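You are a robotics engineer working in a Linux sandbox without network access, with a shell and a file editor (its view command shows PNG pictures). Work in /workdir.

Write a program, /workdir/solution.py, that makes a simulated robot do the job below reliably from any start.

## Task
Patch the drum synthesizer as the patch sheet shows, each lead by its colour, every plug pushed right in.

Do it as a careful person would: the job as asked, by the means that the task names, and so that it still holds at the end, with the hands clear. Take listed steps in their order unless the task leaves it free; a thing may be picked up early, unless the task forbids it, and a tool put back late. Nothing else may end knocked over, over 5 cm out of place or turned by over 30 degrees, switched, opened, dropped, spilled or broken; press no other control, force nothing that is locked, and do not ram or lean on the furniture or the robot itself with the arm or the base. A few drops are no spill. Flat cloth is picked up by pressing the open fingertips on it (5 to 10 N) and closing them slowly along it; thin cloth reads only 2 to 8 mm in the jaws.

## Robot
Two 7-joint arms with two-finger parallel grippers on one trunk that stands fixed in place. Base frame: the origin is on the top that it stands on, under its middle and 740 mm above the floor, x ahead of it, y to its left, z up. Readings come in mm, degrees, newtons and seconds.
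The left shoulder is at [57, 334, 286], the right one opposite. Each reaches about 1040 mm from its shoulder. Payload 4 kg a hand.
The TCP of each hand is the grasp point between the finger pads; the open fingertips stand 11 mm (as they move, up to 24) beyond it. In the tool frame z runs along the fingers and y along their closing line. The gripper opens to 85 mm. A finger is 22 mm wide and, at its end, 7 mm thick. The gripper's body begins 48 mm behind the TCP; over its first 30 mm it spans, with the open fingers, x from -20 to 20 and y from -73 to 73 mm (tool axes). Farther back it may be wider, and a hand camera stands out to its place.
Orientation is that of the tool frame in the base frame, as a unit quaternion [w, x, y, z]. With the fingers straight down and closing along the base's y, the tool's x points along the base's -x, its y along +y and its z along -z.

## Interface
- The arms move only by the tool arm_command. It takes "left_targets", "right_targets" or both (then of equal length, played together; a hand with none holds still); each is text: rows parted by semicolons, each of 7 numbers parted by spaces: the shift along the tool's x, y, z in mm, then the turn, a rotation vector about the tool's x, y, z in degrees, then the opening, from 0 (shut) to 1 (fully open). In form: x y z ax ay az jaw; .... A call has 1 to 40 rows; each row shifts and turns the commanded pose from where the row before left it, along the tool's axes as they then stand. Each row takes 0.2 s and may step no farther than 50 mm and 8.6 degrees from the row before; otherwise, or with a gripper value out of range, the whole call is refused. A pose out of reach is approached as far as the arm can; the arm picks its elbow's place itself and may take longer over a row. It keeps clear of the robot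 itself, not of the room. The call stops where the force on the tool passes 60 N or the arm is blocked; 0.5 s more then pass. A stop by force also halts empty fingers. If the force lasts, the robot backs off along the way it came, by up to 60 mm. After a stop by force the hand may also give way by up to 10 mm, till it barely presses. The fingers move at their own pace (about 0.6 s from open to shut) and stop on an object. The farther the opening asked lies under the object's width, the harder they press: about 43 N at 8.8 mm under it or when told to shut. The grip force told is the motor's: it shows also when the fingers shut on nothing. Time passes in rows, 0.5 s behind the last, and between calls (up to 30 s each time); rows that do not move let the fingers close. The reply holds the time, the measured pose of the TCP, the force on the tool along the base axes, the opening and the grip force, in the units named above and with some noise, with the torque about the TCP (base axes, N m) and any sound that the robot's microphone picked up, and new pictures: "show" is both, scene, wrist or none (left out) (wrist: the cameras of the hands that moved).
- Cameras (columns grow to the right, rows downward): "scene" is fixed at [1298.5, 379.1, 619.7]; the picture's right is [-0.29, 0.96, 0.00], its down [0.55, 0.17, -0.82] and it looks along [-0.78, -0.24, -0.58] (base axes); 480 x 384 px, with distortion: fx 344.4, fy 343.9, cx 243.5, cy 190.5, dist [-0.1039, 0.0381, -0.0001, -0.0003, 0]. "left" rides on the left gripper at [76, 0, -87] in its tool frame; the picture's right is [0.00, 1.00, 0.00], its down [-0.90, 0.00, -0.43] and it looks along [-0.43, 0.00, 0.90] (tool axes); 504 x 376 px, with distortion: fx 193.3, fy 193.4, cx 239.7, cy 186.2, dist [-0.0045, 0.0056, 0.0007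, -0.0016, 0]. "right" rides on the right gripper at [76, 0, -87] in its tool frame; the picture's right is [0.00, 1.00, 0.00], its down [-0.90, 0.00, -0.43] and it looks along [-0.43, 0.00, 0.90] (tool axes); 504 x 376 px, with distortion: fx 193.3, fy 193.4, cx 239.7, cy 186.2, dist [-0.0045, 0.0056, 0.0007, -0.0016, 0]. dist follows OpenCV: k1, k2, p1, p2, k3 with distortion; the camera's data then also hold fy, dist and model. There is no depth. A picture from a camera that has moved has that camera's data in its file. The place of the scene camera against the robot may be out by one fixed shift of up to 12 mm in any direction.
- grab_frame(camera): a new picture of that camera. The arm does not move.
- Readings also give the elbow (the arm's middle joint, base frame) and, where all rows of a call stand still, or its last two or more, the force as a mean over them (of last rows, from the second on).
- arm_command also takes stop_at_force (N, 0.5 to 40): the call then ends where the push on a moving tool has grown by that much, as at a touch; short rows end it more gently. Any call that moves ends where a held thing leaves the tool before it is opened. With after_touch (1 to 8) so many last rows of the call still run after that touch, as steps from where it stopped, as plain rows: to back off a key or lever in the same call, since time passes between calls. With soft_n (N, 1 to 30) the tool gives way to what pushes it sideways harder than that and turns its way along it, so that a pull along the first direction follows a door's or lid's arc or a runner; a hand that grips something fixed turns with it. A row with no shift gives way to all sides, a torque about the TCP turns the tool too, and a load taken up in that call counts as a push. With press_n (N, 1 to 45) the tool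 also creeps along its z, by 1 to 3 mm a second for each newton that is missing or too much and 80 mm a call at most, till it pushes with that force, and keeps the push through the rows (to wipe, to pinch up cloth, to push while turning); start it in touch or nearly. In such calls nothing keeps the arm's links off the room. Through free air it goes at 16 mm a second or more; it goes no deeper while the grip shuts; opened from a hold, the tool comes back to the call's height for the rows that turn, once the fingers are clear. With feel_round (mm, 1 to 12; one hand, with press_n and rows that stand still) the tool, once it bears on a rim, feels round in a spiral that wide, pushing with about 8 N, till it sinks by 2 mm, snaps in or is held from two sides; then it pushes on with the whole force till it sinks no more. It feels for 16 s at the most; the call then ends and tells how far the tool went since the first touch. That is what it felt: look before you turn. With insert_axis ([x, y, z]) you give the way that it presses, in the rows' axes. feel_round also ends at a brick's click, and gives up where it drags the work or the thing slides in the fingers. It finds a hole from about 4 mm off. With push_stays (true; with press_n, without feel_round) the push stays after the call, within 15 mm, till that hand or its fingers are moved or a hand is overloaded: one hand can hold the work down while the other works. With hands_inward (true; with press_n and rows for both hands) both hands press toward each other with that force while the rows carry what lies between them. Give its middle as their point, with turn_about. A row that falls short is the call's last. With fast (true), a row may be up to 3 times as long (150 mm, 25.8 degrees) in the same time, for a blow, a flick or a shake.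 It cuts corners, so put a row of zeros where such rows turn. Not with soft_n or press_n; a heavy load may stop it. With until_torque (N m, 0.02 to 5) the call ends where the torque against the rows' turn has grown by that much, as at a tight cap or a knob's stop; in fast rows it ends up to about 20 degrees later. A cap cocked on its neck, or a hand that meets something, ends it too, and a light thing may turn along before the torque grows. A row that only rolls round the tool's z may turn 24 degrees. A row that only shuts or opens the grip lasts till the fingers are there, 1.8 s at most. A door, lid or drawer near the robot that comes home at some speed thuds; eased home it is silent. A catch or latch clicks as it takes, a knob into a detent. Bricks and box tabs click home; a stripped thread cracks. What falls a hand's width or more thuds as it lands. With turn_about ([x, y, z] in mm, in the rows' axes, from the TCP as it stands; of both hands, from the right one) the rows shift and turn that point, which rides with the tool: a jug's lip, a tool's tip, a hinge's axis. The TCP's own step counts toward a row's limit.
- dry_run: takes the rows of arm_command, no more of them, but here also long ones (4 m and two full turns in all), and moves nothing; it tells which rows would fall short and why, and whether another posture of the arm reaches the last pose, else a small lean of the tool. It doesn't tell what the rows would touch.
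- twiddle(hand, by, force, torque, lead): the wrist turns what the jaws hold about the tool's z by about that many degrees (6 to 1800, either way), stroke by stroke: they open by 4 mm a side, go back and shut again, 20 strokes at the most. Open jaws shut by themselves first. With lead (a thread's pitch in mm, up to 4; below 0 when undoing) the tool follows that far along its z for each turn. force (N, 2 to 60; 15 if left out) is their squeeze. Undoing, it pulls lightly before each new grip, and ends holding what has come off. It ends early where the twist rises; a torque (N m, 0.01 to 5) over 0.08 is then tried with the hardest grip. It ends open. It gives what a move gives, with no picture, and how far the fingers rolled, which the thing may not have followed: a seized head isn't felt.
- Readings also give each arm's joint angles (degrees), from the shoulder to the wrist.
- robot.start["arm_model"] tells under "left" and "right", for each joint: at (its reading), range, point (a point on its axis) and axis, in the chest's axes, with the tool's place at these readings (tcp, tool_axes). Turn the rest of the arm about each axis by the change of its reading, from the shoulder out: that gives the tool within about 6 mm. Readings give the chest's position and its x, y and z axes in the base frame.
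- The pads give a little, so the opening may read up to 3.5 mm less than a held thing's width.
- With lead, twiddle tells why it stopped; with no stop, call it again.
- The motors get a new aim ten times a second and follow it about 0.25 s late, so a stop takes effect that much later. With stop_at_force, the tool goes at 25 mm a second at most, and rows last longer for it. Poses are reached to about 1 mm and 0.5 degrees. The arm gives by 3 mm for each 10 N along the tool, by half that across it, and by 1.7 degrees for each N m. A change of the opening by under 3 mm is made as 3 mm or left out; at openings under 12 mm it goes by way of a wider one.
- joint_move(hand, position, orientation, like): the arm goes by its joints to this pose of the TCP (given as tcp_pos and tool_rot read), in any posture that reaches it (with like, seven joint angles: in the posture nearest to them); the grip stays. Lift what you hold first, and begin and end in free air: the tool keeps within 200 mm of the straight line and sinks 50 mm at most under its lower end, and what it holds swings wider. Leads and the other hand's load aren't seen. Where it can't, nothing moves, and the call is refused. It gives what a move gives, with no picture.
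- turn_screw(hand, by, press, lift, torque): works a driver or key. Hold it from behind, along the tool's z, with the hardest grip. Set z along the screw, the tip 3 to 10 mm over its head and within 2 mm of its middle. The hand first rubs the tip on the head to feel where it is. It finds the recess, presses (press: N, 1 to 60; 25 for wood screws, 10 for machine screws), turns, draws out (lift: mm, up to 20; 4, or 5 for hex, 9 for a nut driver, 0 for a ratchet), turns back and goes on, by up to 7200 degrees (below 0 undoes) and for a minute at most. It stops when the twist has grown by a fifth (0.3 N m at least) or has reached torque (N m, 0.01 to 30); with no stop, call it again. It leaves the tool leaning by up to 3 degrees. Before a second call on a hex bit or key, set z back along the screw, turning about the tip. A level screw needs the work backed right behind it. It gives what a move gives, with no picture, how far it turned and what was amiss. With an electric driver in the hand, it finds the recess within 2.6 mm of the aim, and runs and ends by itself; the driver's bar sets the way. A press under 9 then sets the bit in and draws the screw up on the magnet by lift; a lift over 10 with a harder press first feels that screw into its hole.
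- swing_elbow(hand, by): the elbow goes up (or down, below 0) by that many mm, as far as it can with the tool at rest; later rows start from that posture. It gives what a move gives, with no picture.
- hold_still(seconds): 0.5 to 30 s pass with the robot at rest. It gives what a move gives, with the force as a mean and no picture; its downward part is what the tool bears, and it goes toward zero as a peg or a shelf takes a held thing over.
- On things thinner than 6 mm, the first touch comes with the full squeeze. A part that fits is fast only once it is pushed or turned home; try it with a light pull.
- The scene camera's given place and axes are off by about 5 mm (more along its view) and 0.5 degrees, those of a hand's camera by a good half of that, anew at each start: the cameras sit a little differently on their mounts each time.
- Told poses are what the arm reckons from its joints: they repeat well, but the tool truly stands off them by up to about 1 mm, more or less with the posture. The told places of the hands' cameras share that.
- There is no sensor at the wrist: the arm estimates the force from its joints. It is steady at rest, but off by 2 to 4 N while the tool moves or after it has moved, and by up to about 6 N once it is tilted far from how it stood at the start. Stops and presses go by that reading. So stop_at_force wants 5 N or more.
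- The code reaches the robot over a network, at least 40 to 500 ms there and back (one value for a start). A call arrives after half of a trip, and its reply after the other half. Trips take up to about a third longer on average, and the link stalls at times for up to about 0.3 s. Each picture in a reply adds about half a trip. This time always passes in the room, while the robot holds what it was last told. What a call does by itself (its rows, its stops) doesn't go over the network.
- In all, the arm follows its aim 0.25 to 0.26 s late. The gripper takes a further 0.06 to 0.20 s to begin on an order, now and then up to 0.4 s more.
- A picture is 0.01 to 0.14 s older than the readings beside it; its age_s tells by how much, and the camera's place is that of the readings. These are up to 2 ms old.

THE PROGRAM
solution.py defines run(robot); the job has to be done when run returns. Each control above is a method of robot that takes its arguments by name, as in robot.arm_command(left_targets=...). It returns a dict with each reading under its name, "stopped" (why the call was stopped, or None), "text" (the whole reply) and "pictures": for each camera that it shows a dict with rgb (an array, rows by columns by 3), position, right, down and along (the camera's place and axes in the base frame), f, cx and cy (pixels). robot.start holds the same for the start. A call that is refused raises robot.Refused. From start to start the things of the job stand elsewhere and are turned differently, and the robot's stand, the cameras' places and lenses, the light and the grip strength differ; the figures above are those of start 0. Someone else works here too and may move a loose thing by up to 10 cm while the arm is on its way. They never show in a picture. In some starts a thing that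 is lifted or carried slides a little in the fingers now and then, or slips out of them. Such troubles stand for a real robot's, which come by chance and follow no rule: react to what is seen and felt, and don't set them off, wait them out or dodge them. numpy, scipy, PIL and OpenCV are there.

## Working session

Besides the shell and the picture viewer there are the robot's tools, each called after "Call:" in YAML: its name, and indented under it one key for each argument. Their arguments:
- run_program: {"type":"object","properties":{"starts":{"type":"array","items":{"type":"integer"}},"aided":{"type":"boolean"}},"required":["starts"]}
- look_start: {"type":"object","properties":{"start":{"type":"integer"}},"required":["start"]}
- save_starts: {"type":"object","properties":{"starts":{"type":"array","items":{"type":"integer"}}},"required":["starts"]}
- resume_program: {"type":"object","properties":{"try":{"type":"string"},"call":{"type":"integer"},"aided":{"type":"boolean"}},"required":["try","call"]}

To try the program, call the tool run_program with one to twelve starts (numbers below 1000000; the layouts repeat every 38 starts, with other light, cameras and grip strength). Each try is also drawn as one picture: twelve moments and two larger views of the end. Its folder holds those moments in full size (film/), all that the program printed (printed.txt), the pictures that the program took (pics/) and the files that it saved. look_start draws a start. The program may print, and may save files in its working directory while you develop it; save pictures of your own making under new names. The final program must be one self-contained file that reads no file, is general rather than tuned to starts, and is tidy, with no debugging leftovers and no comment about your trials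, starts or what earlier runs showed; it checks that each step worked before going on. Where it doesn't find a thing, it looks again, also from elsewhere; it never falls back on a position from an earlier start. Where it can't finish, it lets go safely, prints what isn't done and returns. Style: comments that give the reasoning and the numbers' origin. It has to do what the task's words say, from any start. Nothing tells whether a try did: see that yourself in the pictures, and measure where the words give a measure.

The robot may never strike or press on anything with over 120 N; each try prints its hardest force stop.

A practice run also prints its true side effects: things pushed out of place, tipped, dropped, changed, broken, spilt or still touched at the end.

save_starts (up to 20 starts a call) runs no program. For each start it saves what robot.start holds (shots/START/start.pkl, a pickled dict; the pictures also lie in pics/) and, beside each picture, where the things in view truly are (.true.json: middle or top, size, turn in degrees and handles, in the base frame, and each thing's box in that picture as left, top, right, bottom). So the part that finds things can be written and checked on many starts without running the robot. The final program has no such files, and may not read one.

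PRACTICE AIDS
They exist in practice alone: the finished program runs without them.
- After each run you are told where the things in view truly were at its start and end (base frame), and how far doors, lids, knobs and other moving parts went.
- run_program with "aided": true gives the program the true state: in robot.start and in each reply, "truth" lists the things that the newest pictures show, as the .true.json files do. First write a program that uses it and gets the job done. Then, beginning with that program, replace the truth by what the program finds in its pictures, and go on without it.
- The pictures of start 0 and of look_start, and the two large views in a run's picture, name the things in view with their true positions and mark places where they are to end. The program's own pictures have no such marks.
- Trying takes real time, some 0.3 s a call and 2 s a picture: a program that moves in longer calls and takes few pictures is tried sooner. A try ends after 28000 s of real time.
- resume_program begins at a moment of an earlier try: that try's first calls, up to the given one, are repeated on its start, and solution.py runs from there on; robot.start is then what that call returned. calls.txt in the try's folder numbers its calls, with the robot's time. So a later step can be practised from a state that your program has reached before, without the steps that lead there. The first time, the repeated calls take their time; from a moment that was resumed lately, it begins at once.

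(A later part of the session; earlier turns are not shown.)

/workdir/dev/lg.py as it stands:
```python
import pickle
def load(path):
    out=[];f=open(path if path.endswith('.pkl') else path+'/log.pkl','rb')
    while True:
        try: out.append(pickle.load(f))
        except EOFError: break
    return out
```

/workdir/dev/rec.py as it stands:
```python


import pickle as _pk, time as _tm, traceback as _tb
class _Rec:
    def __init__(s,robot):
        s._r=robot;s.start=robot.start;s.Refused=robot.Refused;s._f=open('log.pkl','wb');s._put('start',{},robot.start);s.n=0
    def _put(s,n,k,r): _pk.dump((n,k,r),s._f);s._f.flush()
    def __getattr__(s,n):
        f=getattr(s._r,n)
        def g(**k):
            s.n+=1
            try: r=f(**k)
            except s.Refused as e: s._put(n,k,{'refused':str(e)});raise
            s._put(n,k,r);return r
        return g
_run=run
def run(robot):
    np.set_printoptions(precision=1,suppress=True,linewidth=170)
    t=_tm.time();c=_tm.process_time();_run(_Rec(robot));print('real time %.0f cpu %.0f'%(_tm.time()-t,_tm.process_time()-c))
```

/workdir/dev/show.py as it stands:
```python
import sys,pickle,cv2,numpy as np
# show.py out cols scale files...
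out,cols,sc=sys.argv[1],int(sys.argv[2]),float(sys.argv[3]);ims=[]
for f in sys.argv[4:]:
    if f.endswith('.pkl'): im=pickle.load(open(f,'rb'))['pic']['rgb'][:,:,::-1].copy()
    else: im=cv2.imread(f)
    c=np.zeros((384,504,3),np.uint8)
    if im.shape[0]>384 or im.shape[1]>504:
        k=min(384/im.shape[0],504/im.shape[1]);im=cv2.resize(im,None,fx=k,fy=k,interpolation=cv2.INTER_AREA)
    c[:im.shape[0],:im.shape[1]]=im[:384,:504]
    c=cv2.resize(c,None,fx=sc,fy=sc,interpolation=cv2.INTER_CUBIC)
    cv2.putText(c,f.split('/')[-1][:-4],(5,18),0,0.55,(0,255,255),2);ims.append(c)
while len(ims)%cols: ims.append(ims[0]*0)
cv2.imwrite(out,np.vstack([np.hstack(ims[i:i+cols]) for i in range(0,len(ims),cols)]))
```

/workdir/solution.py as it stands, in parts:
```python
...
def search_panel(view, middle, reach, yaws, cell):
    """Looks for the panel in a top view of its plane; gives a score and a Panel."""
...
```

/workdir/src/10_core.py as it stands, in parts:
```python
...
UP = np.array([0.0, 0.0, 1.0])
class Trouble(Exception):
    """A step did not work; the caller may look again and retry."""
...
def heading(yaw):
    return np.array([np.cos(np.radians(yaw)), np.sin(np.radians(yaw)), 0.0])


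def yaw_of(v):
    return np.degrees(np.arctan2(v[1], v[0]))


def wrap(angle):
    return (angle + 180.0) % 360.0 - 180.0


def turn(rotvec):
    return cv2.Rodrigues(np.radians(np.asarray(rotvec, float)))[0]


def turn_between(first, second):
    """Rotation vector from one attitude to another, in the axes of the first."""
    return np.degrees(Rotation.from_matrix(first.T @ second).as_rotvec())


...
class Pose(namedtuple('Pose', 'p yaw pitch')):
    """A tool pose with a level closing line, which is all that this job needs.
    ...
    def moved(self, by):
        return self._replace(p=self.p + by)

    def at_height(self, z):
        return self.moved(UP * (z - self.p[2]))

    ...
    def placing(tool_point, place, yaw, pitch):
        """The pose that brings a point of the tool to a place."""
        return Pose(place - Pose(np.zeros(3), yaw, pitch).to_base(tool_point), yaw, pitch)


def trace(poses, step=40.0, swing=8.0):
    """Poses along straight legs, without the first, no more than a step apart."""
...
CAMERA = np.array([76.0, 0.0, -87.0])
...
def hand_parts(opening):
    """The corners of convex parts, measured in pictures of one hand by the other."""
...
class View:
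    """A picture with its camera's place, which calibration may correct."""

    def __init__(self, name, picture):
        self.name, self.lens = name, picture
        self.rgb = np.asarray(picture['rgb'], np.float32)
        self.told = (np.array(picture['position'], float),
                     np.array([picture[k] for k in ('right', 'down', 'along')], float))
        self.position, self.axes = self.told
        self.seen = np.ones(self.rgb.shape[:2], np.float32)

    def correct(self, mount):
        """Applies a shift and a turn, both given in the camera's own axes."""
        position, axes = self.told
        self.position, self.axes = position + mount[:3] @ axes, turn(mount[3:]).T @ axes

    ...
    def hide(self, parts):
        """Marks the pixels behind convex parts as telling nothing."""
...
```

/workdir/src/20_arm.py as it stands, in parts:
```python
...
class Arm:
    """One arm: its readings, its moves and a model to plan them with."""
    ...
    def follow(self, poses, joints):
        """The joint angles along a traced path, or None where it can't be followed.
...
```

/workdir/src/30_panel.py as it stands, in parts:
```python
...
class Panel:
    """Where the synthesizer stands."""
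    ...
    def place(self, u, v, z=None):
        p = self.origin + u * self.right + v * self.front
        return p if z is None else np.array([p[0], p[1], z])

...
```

View /workdir/v/a.png

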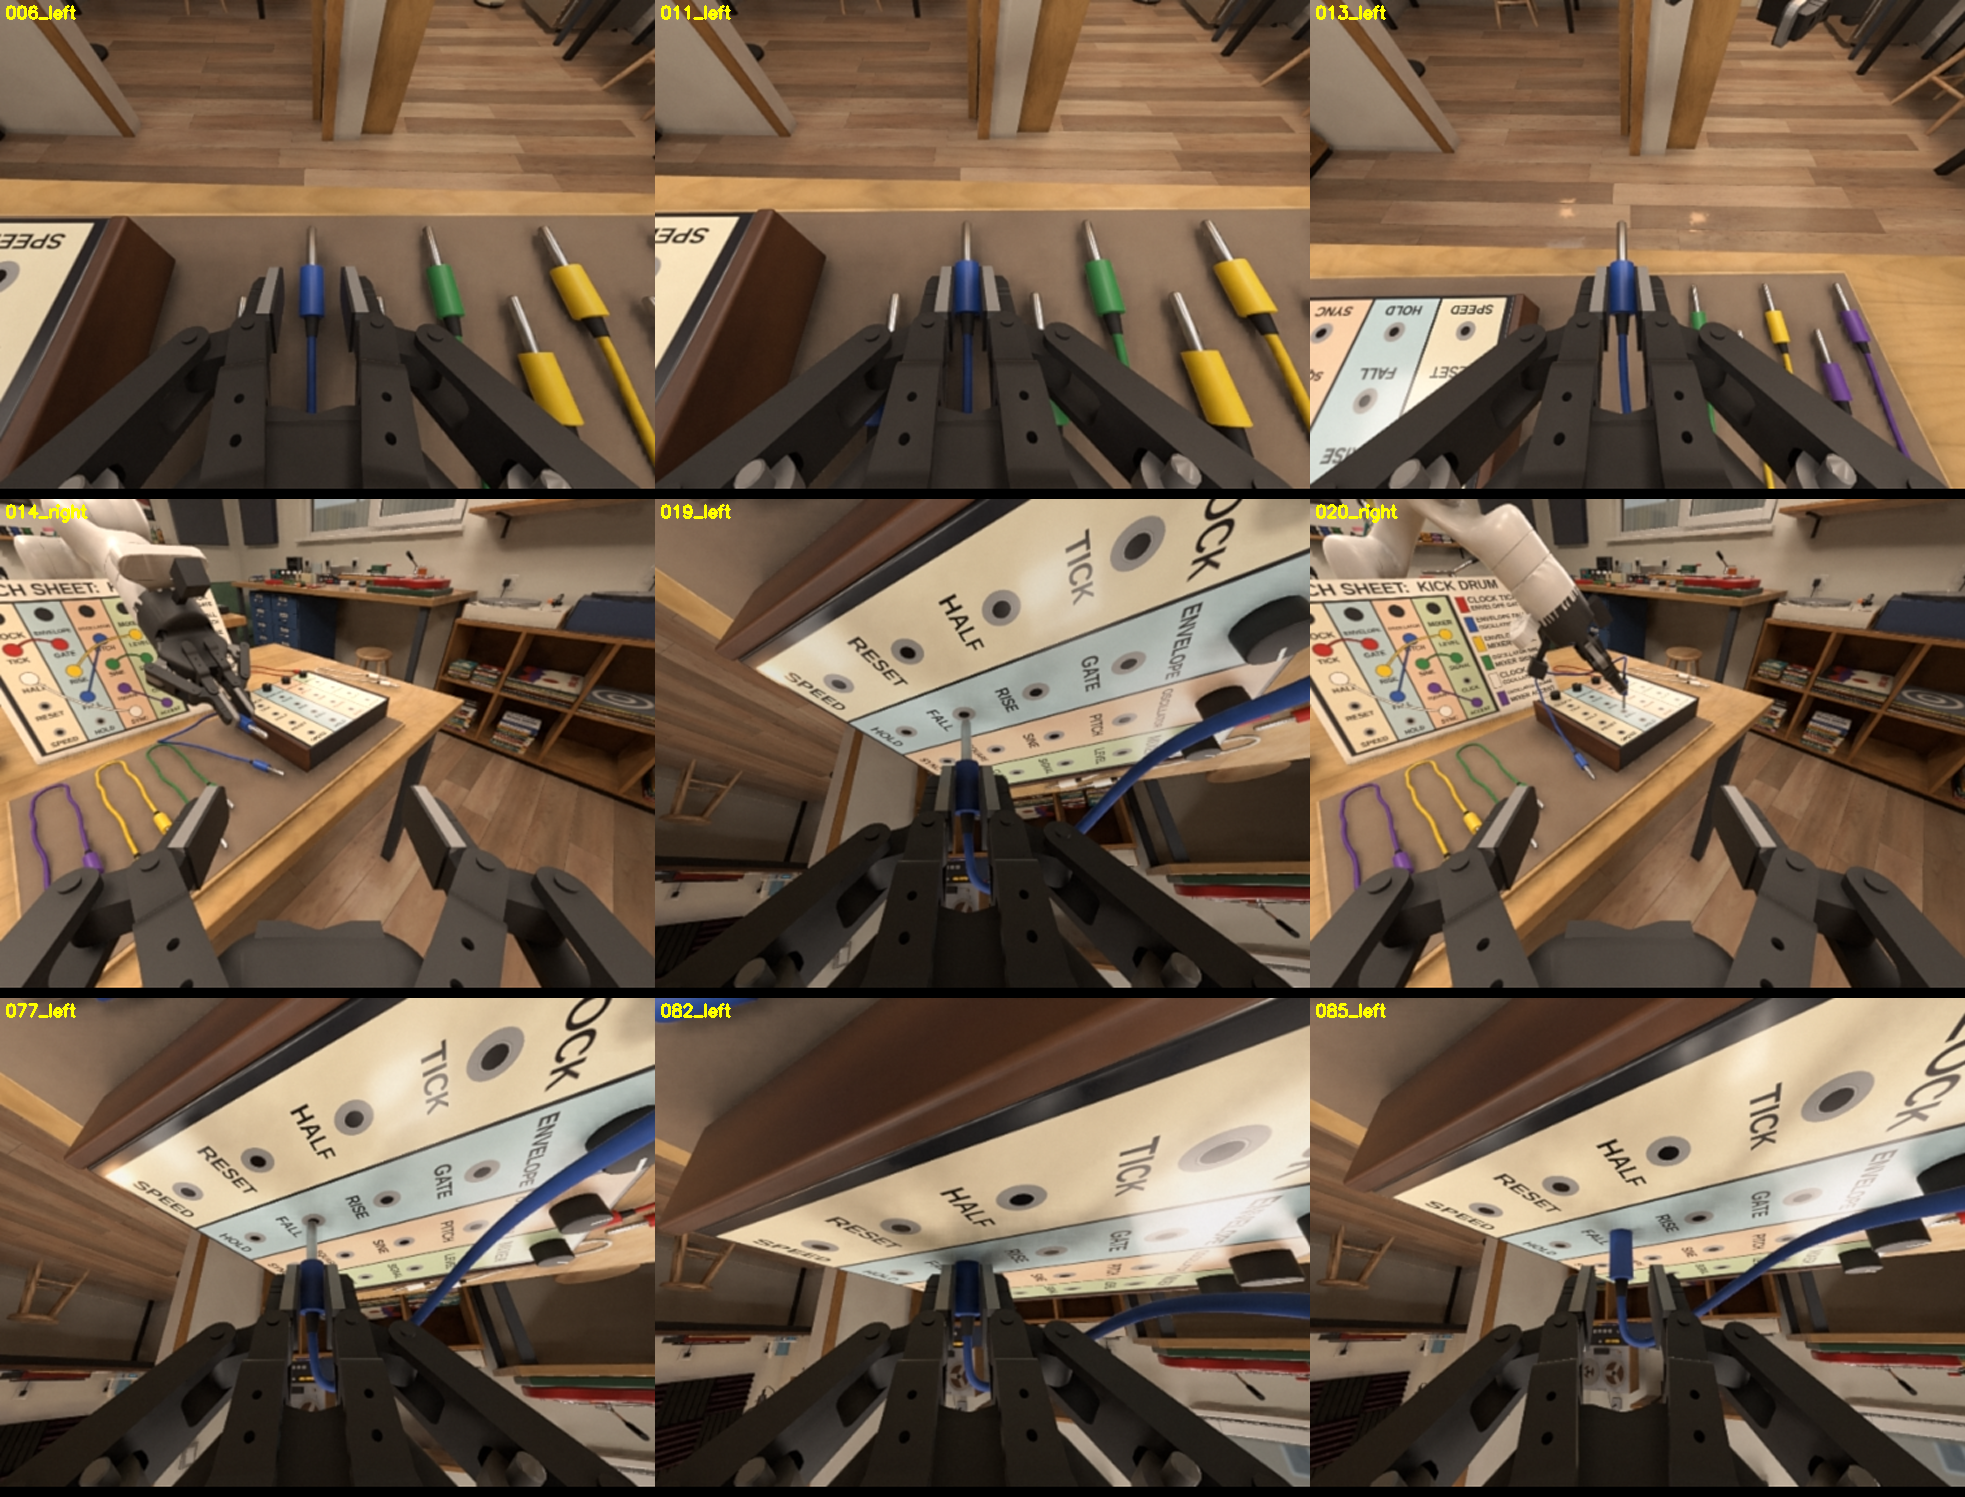

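```bash
cd /workdir && cat > dev/off.py <<'E'
"""offline helpers"""
import sys,glob,pickle,json,numpy as np
sys.path.insert(0,'/workdir/dev')
from lg import load
src=''.join(open(f).read() for f in sorted(glob.glob('/workdir/src/*.py')))
open('/tmp/lib_sol.py','w').write(src)
exec(compile(src,'/tmp/lib_sol.py','exec'))
np.set_printoptions(precision=1,suppress=True,linewidth=170)
class Fake:
    class Refused(Exception): pass
    def __init__(s,start): s.start=start
def shot(n): return pickle.load(open(f'/workdir/shots/{n}/start.pkl','rb'))
E
cat > /tmp/a.py <<'E'
import sys;sys.path.insert(0,'dev')
from off import *
st=shot(0);L=Arm(Fake(st),'left',dict(st));print(L.range.T, L.points, L.tcp)
panel=Panel((496,123,59),47)
q0=np.array([38,35,0,77,0,67,52.]);home=Pose(np.array([480,0,200.]),270,0)
q0=L.follow([home]*3,q0)[-1];print(q0)
for name,(u,v,z),pitch in [('tray near',(-100,120,31),62),('tray near',(-100,120,31),50),('tray far',(-340,120,31),62),('right',(330,100,20),62),('right',(330,100,20),50),('right back',(330,-100,20),62),('right far',(430,100,20),62),('right far',(430,100,20),0),('jack00',(0,0,85),-28),('jack33',(168,138,85),-28),('jack30',(168,0,85),-28)]:
    s=''
    for yaw in range(120,530,10):
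        p=panel.place(u,v,z)
        q=L.follow(trace([home,Pose(p+UP*100,yaw,pitch),Pose(p,yaw,pitch)]),q0)
        s+='#' if q else '.'
    print(f'{name:12}{pitch:4}',s)
print(' '*16,''.join(f'{y:<5}' for y in range(120,530,50)))
E
time python /tmp/a.py; python dev/show.py v/a.png 4 1 shots/{1,2,3,5,8,13,19,22,27,30,33,36}/pics/*scene.png
```

```text
[[-175. -126. -175.    2. -175. -117. -175.]
 [ 175.  126.  175.  145.  175.  117.  175.]] [[ 60.  329.9 157.7]
 [ 56.9 334.3 286. ]
 [124.  390.5 477.4]
 [192.1 436.4 671.2]
 [372.4 331.8 676. ]
 [465.4 281.1 677.1]
 [465.4 280.8 509.7]] [465.5 280.7 367.6]
[38.1 35.3  0.1 77.  -0.1 67.6 52. ]
tray near     62 ..........######################.........
tray near     50 .........#######################.........
tray far      62 ........#####################............
right         62 ................################.........
right         50 ................################.........
right back    62 ...............######..#############.....
right far     62 ..................#############..........
right far      0 .........................................
jack00       -28 .########################################
jack33       -28 ....###########.................#########
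jack30       -28 ...##################......##############
                 120  170  220  270  320  370  420  470  520  
real	0m4.075s
user	0m4.111s
sys	0m0.055s
```

View /workdir/v/a.png

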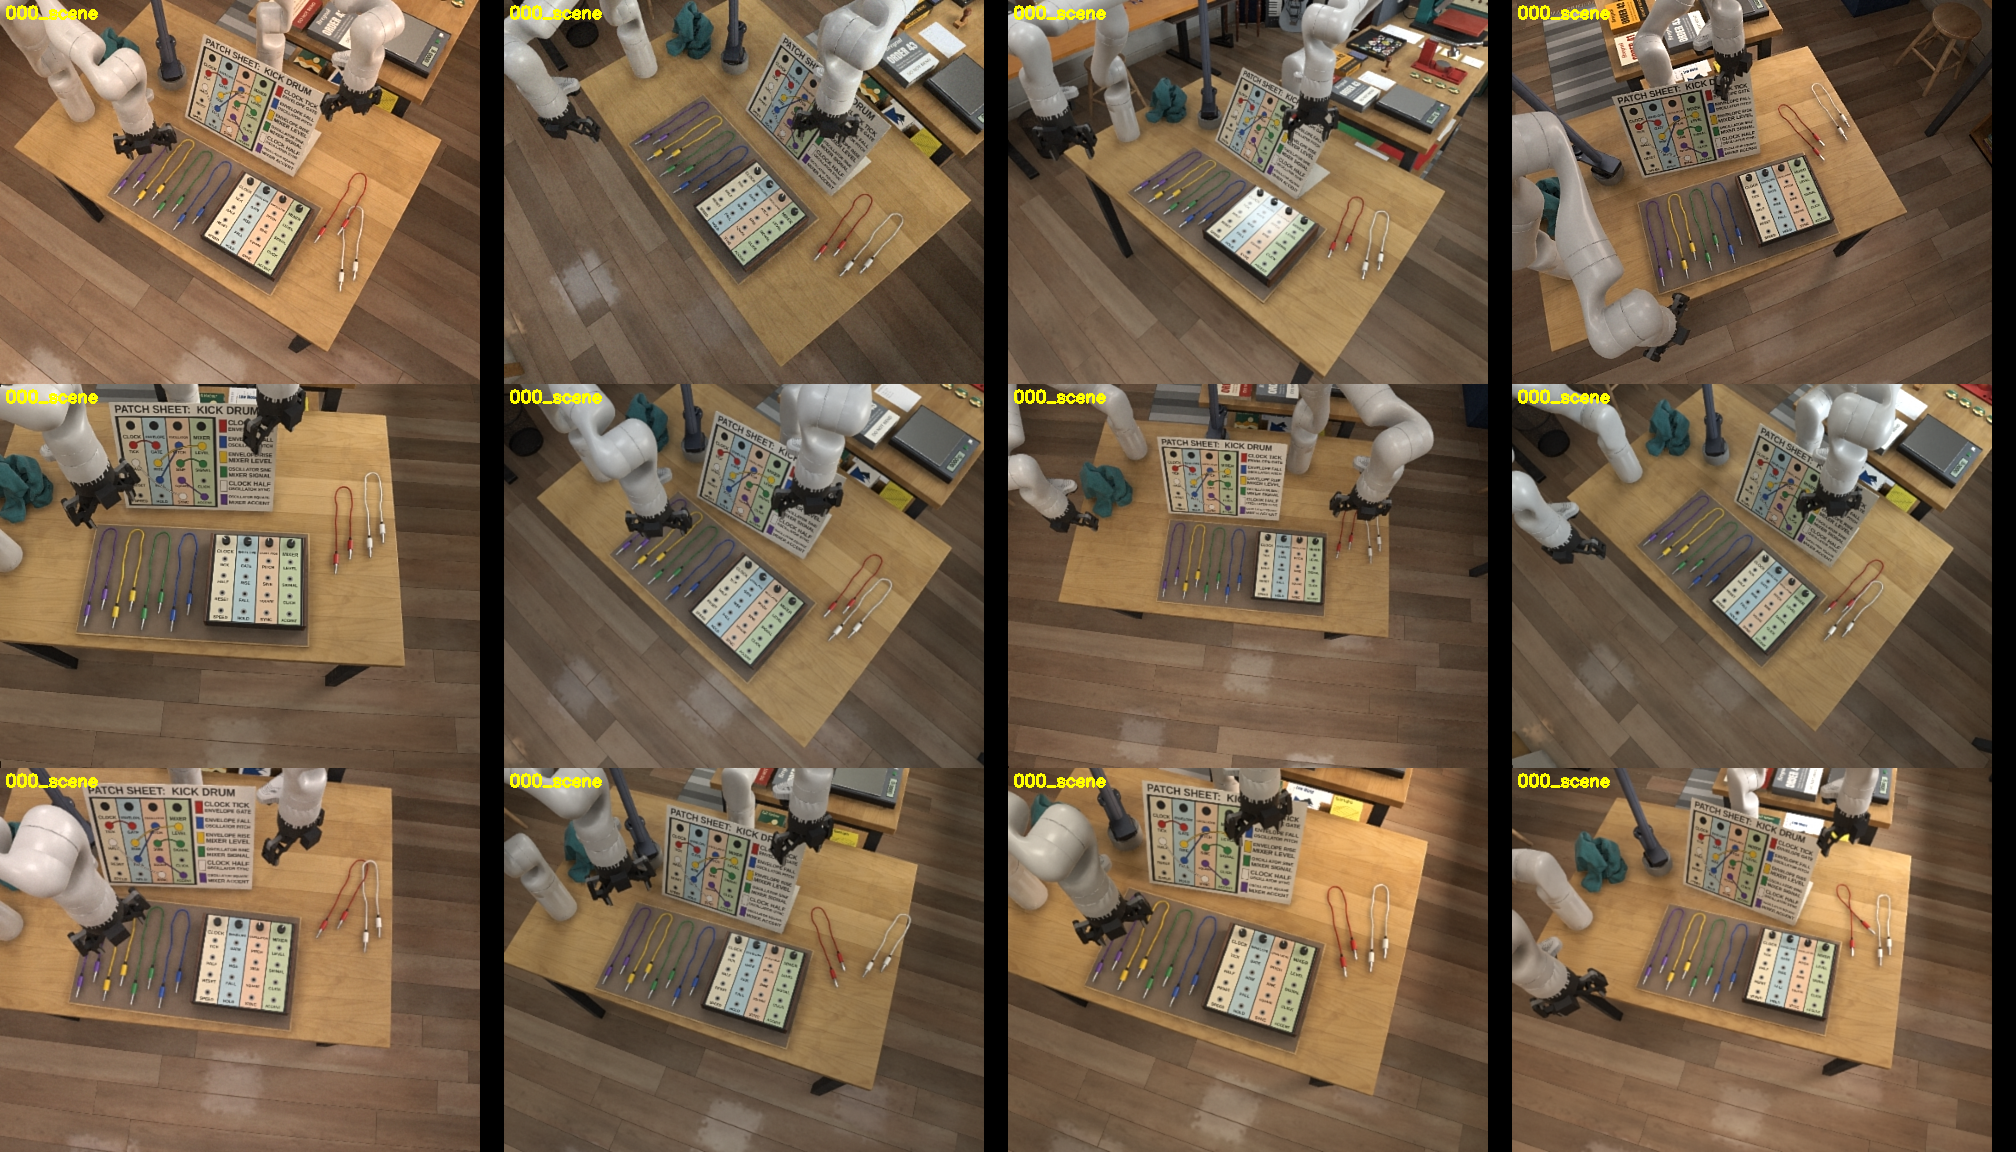

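```bash
cd /workdir && cp src/20_arm.py dev/old_arm.py && cat > src/20_arm.py <<'E'


# ---------------------------------------------------------------------------
# The arms
# ---------------------------------------------------------------------------

FULL_OPENING = 85.0
STILL = np.zeros(6)


class Arm:
    """One arm: its readings, its moves and its camera."""

    def __init__(self, robot, name, readings):
        self.robot, self.name, self.readings = robot, name, readings
        second_joint = robot.start['arm_model'][name]['point'][1]
        self.shoulder = readings['chest position'] + second_joint @ np.array(readings['chest axes'])
        self.opening = min(self.width, FULL_OPENING)
        self.mount = np.zeros(6)
        self.gains = np.ones(3, np.float32)
        self.heard = ''

    def reading(self, what):
        return np.array(self.readings[f'{self.name}_{what}'], float)

    @property
    def p(self):
        return self.reading('tcp_pos')

    @property
    def R(self):
        return Rotation.from_quat(self.reading('tool_rot'), scalar_first=True).as_matrix()

    @property
    def width(self):
        return float(self.reading('gripper_width'))

    @property
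    def force(self):
        return self.reading('force')

    def outward(self, place):
        return yaw_of(place - self.shoulder)

    def unwound(self, pose):
        """The pose with its yaw counted within the last joint's range, whose
        middle lies where the camera is on the side away from the shoulder."""
        outward = self.outward(pose.p)
        return pose._replace(yaw=outward + wrap(pose.yaw - outward))

    @property
    def pose(self):
        R = self.R
        return self.unwound(Pose(self.p, yaw_of(R[:, 1]) + 90, np.degrees(np.arctan2(R[2, 0], -R[2, 2]))))

    def parts(self):
        return [self.p + part @ self.R.T for part in hand_parts(min(self.width, FULL_OPENING))]

    def targets(self, rows):
        jaw = self.opening / FULL_OPENING
        return {f'{self.name}_targets': ';'.join(' '.join(f'{v:.3f}' for v in (*row, jaw)) for row in rows)}

    def rows_along(self, poses, step=48.0, swing=8.4):
        """Rows from here through the poses, a little under the interface's limits."""
        p, R, rows = self.p, self.R, []
        for pose in trace([self.pose, *map(self.unwound, poses)], step, swing):
            shift, rotation = pose.p - p, turn_between(R, pose.R)
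            n = int(np.linalg.norm(rotation) / (swing + 0.1)) + 1
            for _ in range(n):
                rows.append(np.r_[shift @ R, rotation] / n)
                R = R @ turn(rotation / n)
            p = pose.p
        return rows

    def reaches(self, *poses):
        """Whether the arm could follow this path from where it is."""
        rows = self.rows_along(poses, step=250.0, swing=25.0)
        return 'fall short' not in self.robot.dry_run(**self.targets(rows[:40]))['text']

    def call(self, rows, **options):
        """Sends rows; tells why the call stopped, if it did."""
        self.heard = ''
        for first in range(0, len(rows), 40):
            self.readings.update(self.robot.arm_command(**self.targets(rows[first:first + 40]), **options))
            lines = self.readings['text'].splitlines()
            self.heard += ' '.join(line for line in lines if line.startswith('heard'))
            why = self.readings['stopped'] or next((line for line in lines if 'out of reach' in line), None)
            if why:
                return why
        return None

    def go(self, *poses, step=48.0, **options):
        """Moves through poses and comes to rest, or raises why it didn't."""
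        why = self.call(self.rows_along(poses, step) + [STILL], **options)
        if why:
            raise Trouble(why)

    def set_fingers(self, opening):
        self.opening = opening
        self.call([STILL])

    def unfold(self, pose):
        """Goes by the joints to a pose, with the elbow up and no joint near its end."""
        outward = self.outward(pose.p)
        like = [-outward, 35, 0, 75, 0, 60, wrap(outward - pose.yaw)]
        try:
            self.readings.update(self.robot.joint_move(
                hand=self.name, position=pose.p.tolist(), like=[float(angle) for angle in like],
                orientation=Rotation.from_matrix(pose.R).as_quat(scalar_first=True).tolist()))
        except self.robot.Refused:
            return False
        return np.linalg.norm(self.p - pose.p) < 10

    def picture(self):
        reply = self.robot.grab_frame(camera=self.name)
        view = View(self.name, reply['pictures'][self.name], self.gains)
        view.correct(self.mount)
        view.hide(self.parts())
        return view
E
python - <<'E'
import re
s=open('/workdir/src/10_core.py').read()
s=s.replace("""    def __init__(self, name, picture):
        self.name, self.lens = name, picture
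        self.rgb = np.asarray(picture['rgb'], np.float32)""","""    def __init__(self, name, picture, gains=1):
        self.name, self.lens = name, picture
        self.rgb = np.asarray(picture['rgb'], np.float32) * gains""")
open('/workdir/src/10_core.py','w').write(s)
E
cat > dev/s1.py <<'E'


def run(robot):
    rd=dict(robot.start);L=Arm(robot,'left',rd);Rr=Arm(robot,'right',rd)
    scene=View('scene',rd['pictures']['scene'])
    sc,panel=search_panel(scene,(500,0),600,range(0,360,5),4)
    f=panel.yaw-90
    for a in (L,Rr):
        if a.p[2]<370:
            a.call(a.rows_along([a.pose.at_height(380)]))
    def post(swing,dist):
        bearing=yaw_of(Rr.shoulder-panel.middle)+swing
        return Pose.placing(CAMERA,panel.middle*(1,1,0)+heading(bearing)*dist+UP*240,bearing+155,70)
    ok=False
    for swing,dist in ((75,290),(65,310),(55,330),(45,330)):
        P=post(swing,dist)
        if Rr.unfold(P.moved(UP*90)): ok=True;break
    print('post',ok,swing,Rr.reading('joint angles'),rd['time'])
    home=Pose.placing(CAMERA,panel.place(50,60,400),f-90,15)
    print('home',L.unfold(home),L.reading('joint angles'),rd['time'])
    def look(u,v,z,yaw,pitch):
        pose=Pose.placing(CAMERA,panel.place(u,v,z),yaw,pitch)
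        r=L.reaches(pose)
        try: L.go(pose)
        except Trouble as e: print('T',r,str(e)[60:])
        return L.picture()
    v=look(84,60,290,f-90,15)
    sc,panel=search_panel(v,panel.middle,50,panel.yaw+np.arange(-8,8.1,1),2);f=panel.yaw-90
    try: Rr.go(post(swing,dist))
    except Trouble as e: print('T',str(e)[60:])
    look(-50,60,230,f-90,-20)
    look(-170,0,340,f,-25)
    look(-200,50,270,f,15)
    look(84,40,270,f,20)
    look(330,-40,290,f,25)
    look(300,-120,270,f+20,25)
    Rr.picture()
    print(rd['time'])
E
cat > b.sh <<'E'
#!/bin/bash
# b.sh extra-files...: builds solution.py
cd /workdir; cat src/*.py "$@" > solution.py; python -m py_compile solution.py
E
chmod +x b.sh; ./b.sh dev/s1.py dev/rec.py
```

```text
(no output)
```

Call:
run_program:
  starts: [4,19,10]
  aided: true

```text
start 4: the program ran to its end; ended at 30 s after 27 calls; force stops 0; side effects: none; picture: runs/008_start4/film.png
truly, at the start (base frame, mm): synth lead middle [591.0, 542.0, 5.0]; synth lead plug middle [622.0, 389.0, 7.0], turned 17.0 degrees; synth lead plug middle [649.0, 449.0, 8.0], turned 18.0 degrees; synth lead middle [412.0, 37.0, 14.0]; synth lead plug middle [508.0, -85.0, 18.0], turned 45.0 degrees; synth lead plug middle [503.0, -25.0, 18.0], turned 44.0 degrees; synth lead middle [305.0, -68.0, 14.0]; synth lead plug middle [401.0, -190.0, 18.0], turned 45.0 degrees; synth lead plug middle [396.0, -130.0, 18.0], turned 44.0 degrees; synth lead middle [359.0, -15.0, 14.0]; synth lead plug middle [454.0, -137.0, 18.0], turned 45.0 degrees; synth lead plug middle [449.0, -78.0, 18.0], turned 44.0 degrees; synth lead middle [637.0, 468.0, 3.0]; synth lead plug middle [773.0, 393.0, 7.0], turned 67.0 degrees; synth lead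 plug middle [745.0, 445.0, 7.0], turned 67.0 degrees; synth lead middle [251.0, -120.0, 14.0]
truly, at the end (base frame, mm): synth lead middle [591.0, 542.0, 5.0]; synth lead plug middle [622.0, 389.0, 7.0], turned 17.0 degrees; synth lead plug middle [649.0, 449.0, 8.0], turned 18.0 degrees; synth lead middle [412.0, 37.0, 14.0]; synth lead plug middle [508.0, -85.0, 18.0], turned 45.0 degrees; synth lead plug middle [503.0, -25.0, 18.0], turned 44.0 degrees; synth lead middle [305.0, -68.0, 14.0]; synth lead plug middle [401.0, -190.0, 18.0], turned 45.0 degrees; synth lead plug middle [396.0, -130.0, 18.0], turned 44.0 degrees; synth lead middle [359.0, -15.0, 14.0]; synth lead plug middle [454.0, -137.0, 18.0], turned 45.0 degrees; synth lead plug middle [449.0, -78.0, 18.0], turned 44.0 degrees; synth lead middle [637.0, 468.0, 3.0]; synth lead plug middle [773.0, 393.0, 7.0], turned 67.0 degrees; synth lead plug middle [745.0, 445.0, 7.0], turned 67.0 degrees; synth lead middle [251.0, -120.0, 14.0]
post True 75 [ -19.8   94.4 -111.3   48.2   43.5   73.1   69.3] 8.6
home True [  6.6  47.4 -17.7  40.1  -0.5 100.6 115.4] 11.8
29.7
real time 26 cpu 2

start 19: the program ran to its end; ended at 48 s after 27 calls; force stops 0; side effects: none; picture: runs/008_start19/film.png
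truly, at the start (base frame, mm): synth lead middle [258.0, 543.0, 3.0]; synth lead plug middle [408.0, 504.0, 7.0], turned 81.0 degrees; synth lead plug middle [369.0, 548.0, 7.0], turned 81.0 degrees; synth lead middle [462.0, 132.0, 14.0]; synth lead plug middle [616.0, 117.0, 18.0], turned 91.0 degrees; synth lead plug middle [570.0, 154.0, 18.0], turned 91.0 degrees; synth lead middle [463.0, -18.0, 14.0]; synth lead plug middle [618.0, -33.0, 18.0], turned 91.0 degrees; synth lead plug middle [572.0, 4.0, 18.0], turned 91.0 degrees; synth lead middle [463.0, 57.0, 14.0]; synth lead plug middle [617.0, 42.0, 18.0], turned 91.0 degrees; synth lead plug middle [571.0, 79.0, 18.0], turned 91.0 degrees; synth lead middle [259.0, 629.0, 3.0]; synth lead plug middle [414.0, 624.0, 7.0], turned 95.0 degrees; synth lead plug middle [365.0, 658.0, 7.0], turned 95.0 degrees; synth lead middle [464.0, -93.0, 14.0]
truly, at the end (base frame, mm): synth lead middle [258.0, 543.0, 3.0]; synth lead plug middle [408.0, 504.0, 7.0], turned 81.0 degrees; synth lead plug middle [369.0, 548.0, 7.0], turned 81.0 degrees; synth lead middle [462.0, 132.0, 14.0]; synth lead plug middle [616.0, 117.0, 18.0], turned 91.0 degrees; synth lead plug middle [570.0, 154.0, 18.0], turned 91.0 degrees; synth lead middle [463.0, -18.0, 14.0]; synth lead plug middle [618.0, -33.0, 18.0], turned 91.0 degrees; synth lead plug middle [572.0, 4.0, 18.0], turned 91.0 degrees; synth lead middle [463.0, 57.0, 14.0]; synth lead plug middle [571.0, 79.0, 18.0], turned 91.0 degrees; synth lead middle [259.0, 629.0, 3.0]; synth lead plug middle [414.0, 624.0, 7.0], turned 95.0 degrees; synth lead plug middle [365.0, 658.0, 7.0], turned 95.0 degrees; synth lead middle [464.0, -93.0, 14.0]; synth lead plug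 middle [619.0, -108.0, 18.0], turned 91.0 degrees
post True 75 [ 13.4  77.5 -20.6  22.5 129.4 -82.5 -83.2] 17.7
home True [-16.4  20.9  -7.6  84.8 -12.3  77.4 102.3] 31.0
47.8
real time 40 cpu 2

start 10: the program ran to its end; ended at 39 s after 27 calls; force stops 0; side effects: none; picture: runs/008_start10/film.png
truly, at the start (base frame, mm): synth lead middle [592.0, 485.0, 4.0]; synth lead plug middle [670.0, 352.0, 7.0], turned 33.0 degrees; synth lead plug middle [687.0, 423.0, 7.0], turned 45.0 degrees; synth lead middle [431.0, 62.0, 14.0]; synth lead plug middle [526.0, -60.0, 18.0], turned 44.0 degrees; synth lead plug middle [521.0, -1.0, 18.0], turned 44.0 degrees; synth lead middle [323.0, -42.0, 14.0]; synth lead plug middle [418.0, -165.0, 18.0], turned 44.0 degrees; synth lead plug middle [413.0, -105.0, 18.0], turned 44.0 degrees; synth lead middle [377.0, 10.0, 14.0]; synth lead plug middle [472.0, -112.0, 18.0], turned 44.0 degrees; synth lead plug middle [467.0, -53.0, 18.0], turned 44.0 degrees; synth lead middle [691.0, 415.0, 4.0]; synth lead plug middle [828.0, 351.0, 7.0], turned 72.0 degrees; synth lead plug middle [803.0, 398.0, 7.0], turned 73.0 degrees; synth lead middle [269.0, -94.0, 14.0]
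truly, at the end (base frame, mm): synth lead middle [592.0, 485.0, 4.0]; synth lead plug middle [670.0, 352.0, 7.0], turned 33.0 degrees; synth lead plug middle [687.0, 423.0, 7.0], turned 45.0 degrees; synth lead middle [431.0, 62.0, 14.0]; synth lead plug middle [526.0, -60.0, 18.0], turned 44.0 degrees; synth lead plug middle [521.0, -1.0, 18.0], turned 44.0 degrees; synth lead middle [323.0, -42.0, 14.0]; synth lead plug middle [418.0, -165.0, 18.0], turned 44.0 degrees; synth lead plug middle [413.0, -105.0, 18.0], turned 44.0 degrees; synth lead middle [377.0, 10.0, 14.0]; synth lead plug middle [472.0, -112.0, 18.0], turned 44.0 degrees; synth lead plug middle [467.0, -53.0, 18.0], turned 44.0 degrees; synth lead middle [691.0, 415.0, 4.0]; synth lead plug middle [828.0, 351.0, 7.0], turned 72.0 degrees; synth lead plug middle [803.0, 398.0, 7.0], turned 73.0 degrees; synth lead middle [269.0, -94.0, 14.0]
post True 75 [ -12.8   93.7 -113.4   39.9 -134.7  -75.8 -108.7] 16.4
home True [  4.2  46.4 -14.   41.3  -2.8 100.7 120.2] 22.3
38.3
real time 33 cpu 2
```

```bash
cd /workdir && python dev/show.py v/a.png 4 0.95 $(ls runs/008_start4/pics/0*.png | grep -v 000_) $(ls runs/008_start19/pics/0*.png | grep -v 000_ | tail -3) runs/008_start19/film/11*
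```

```text
(no output)
```

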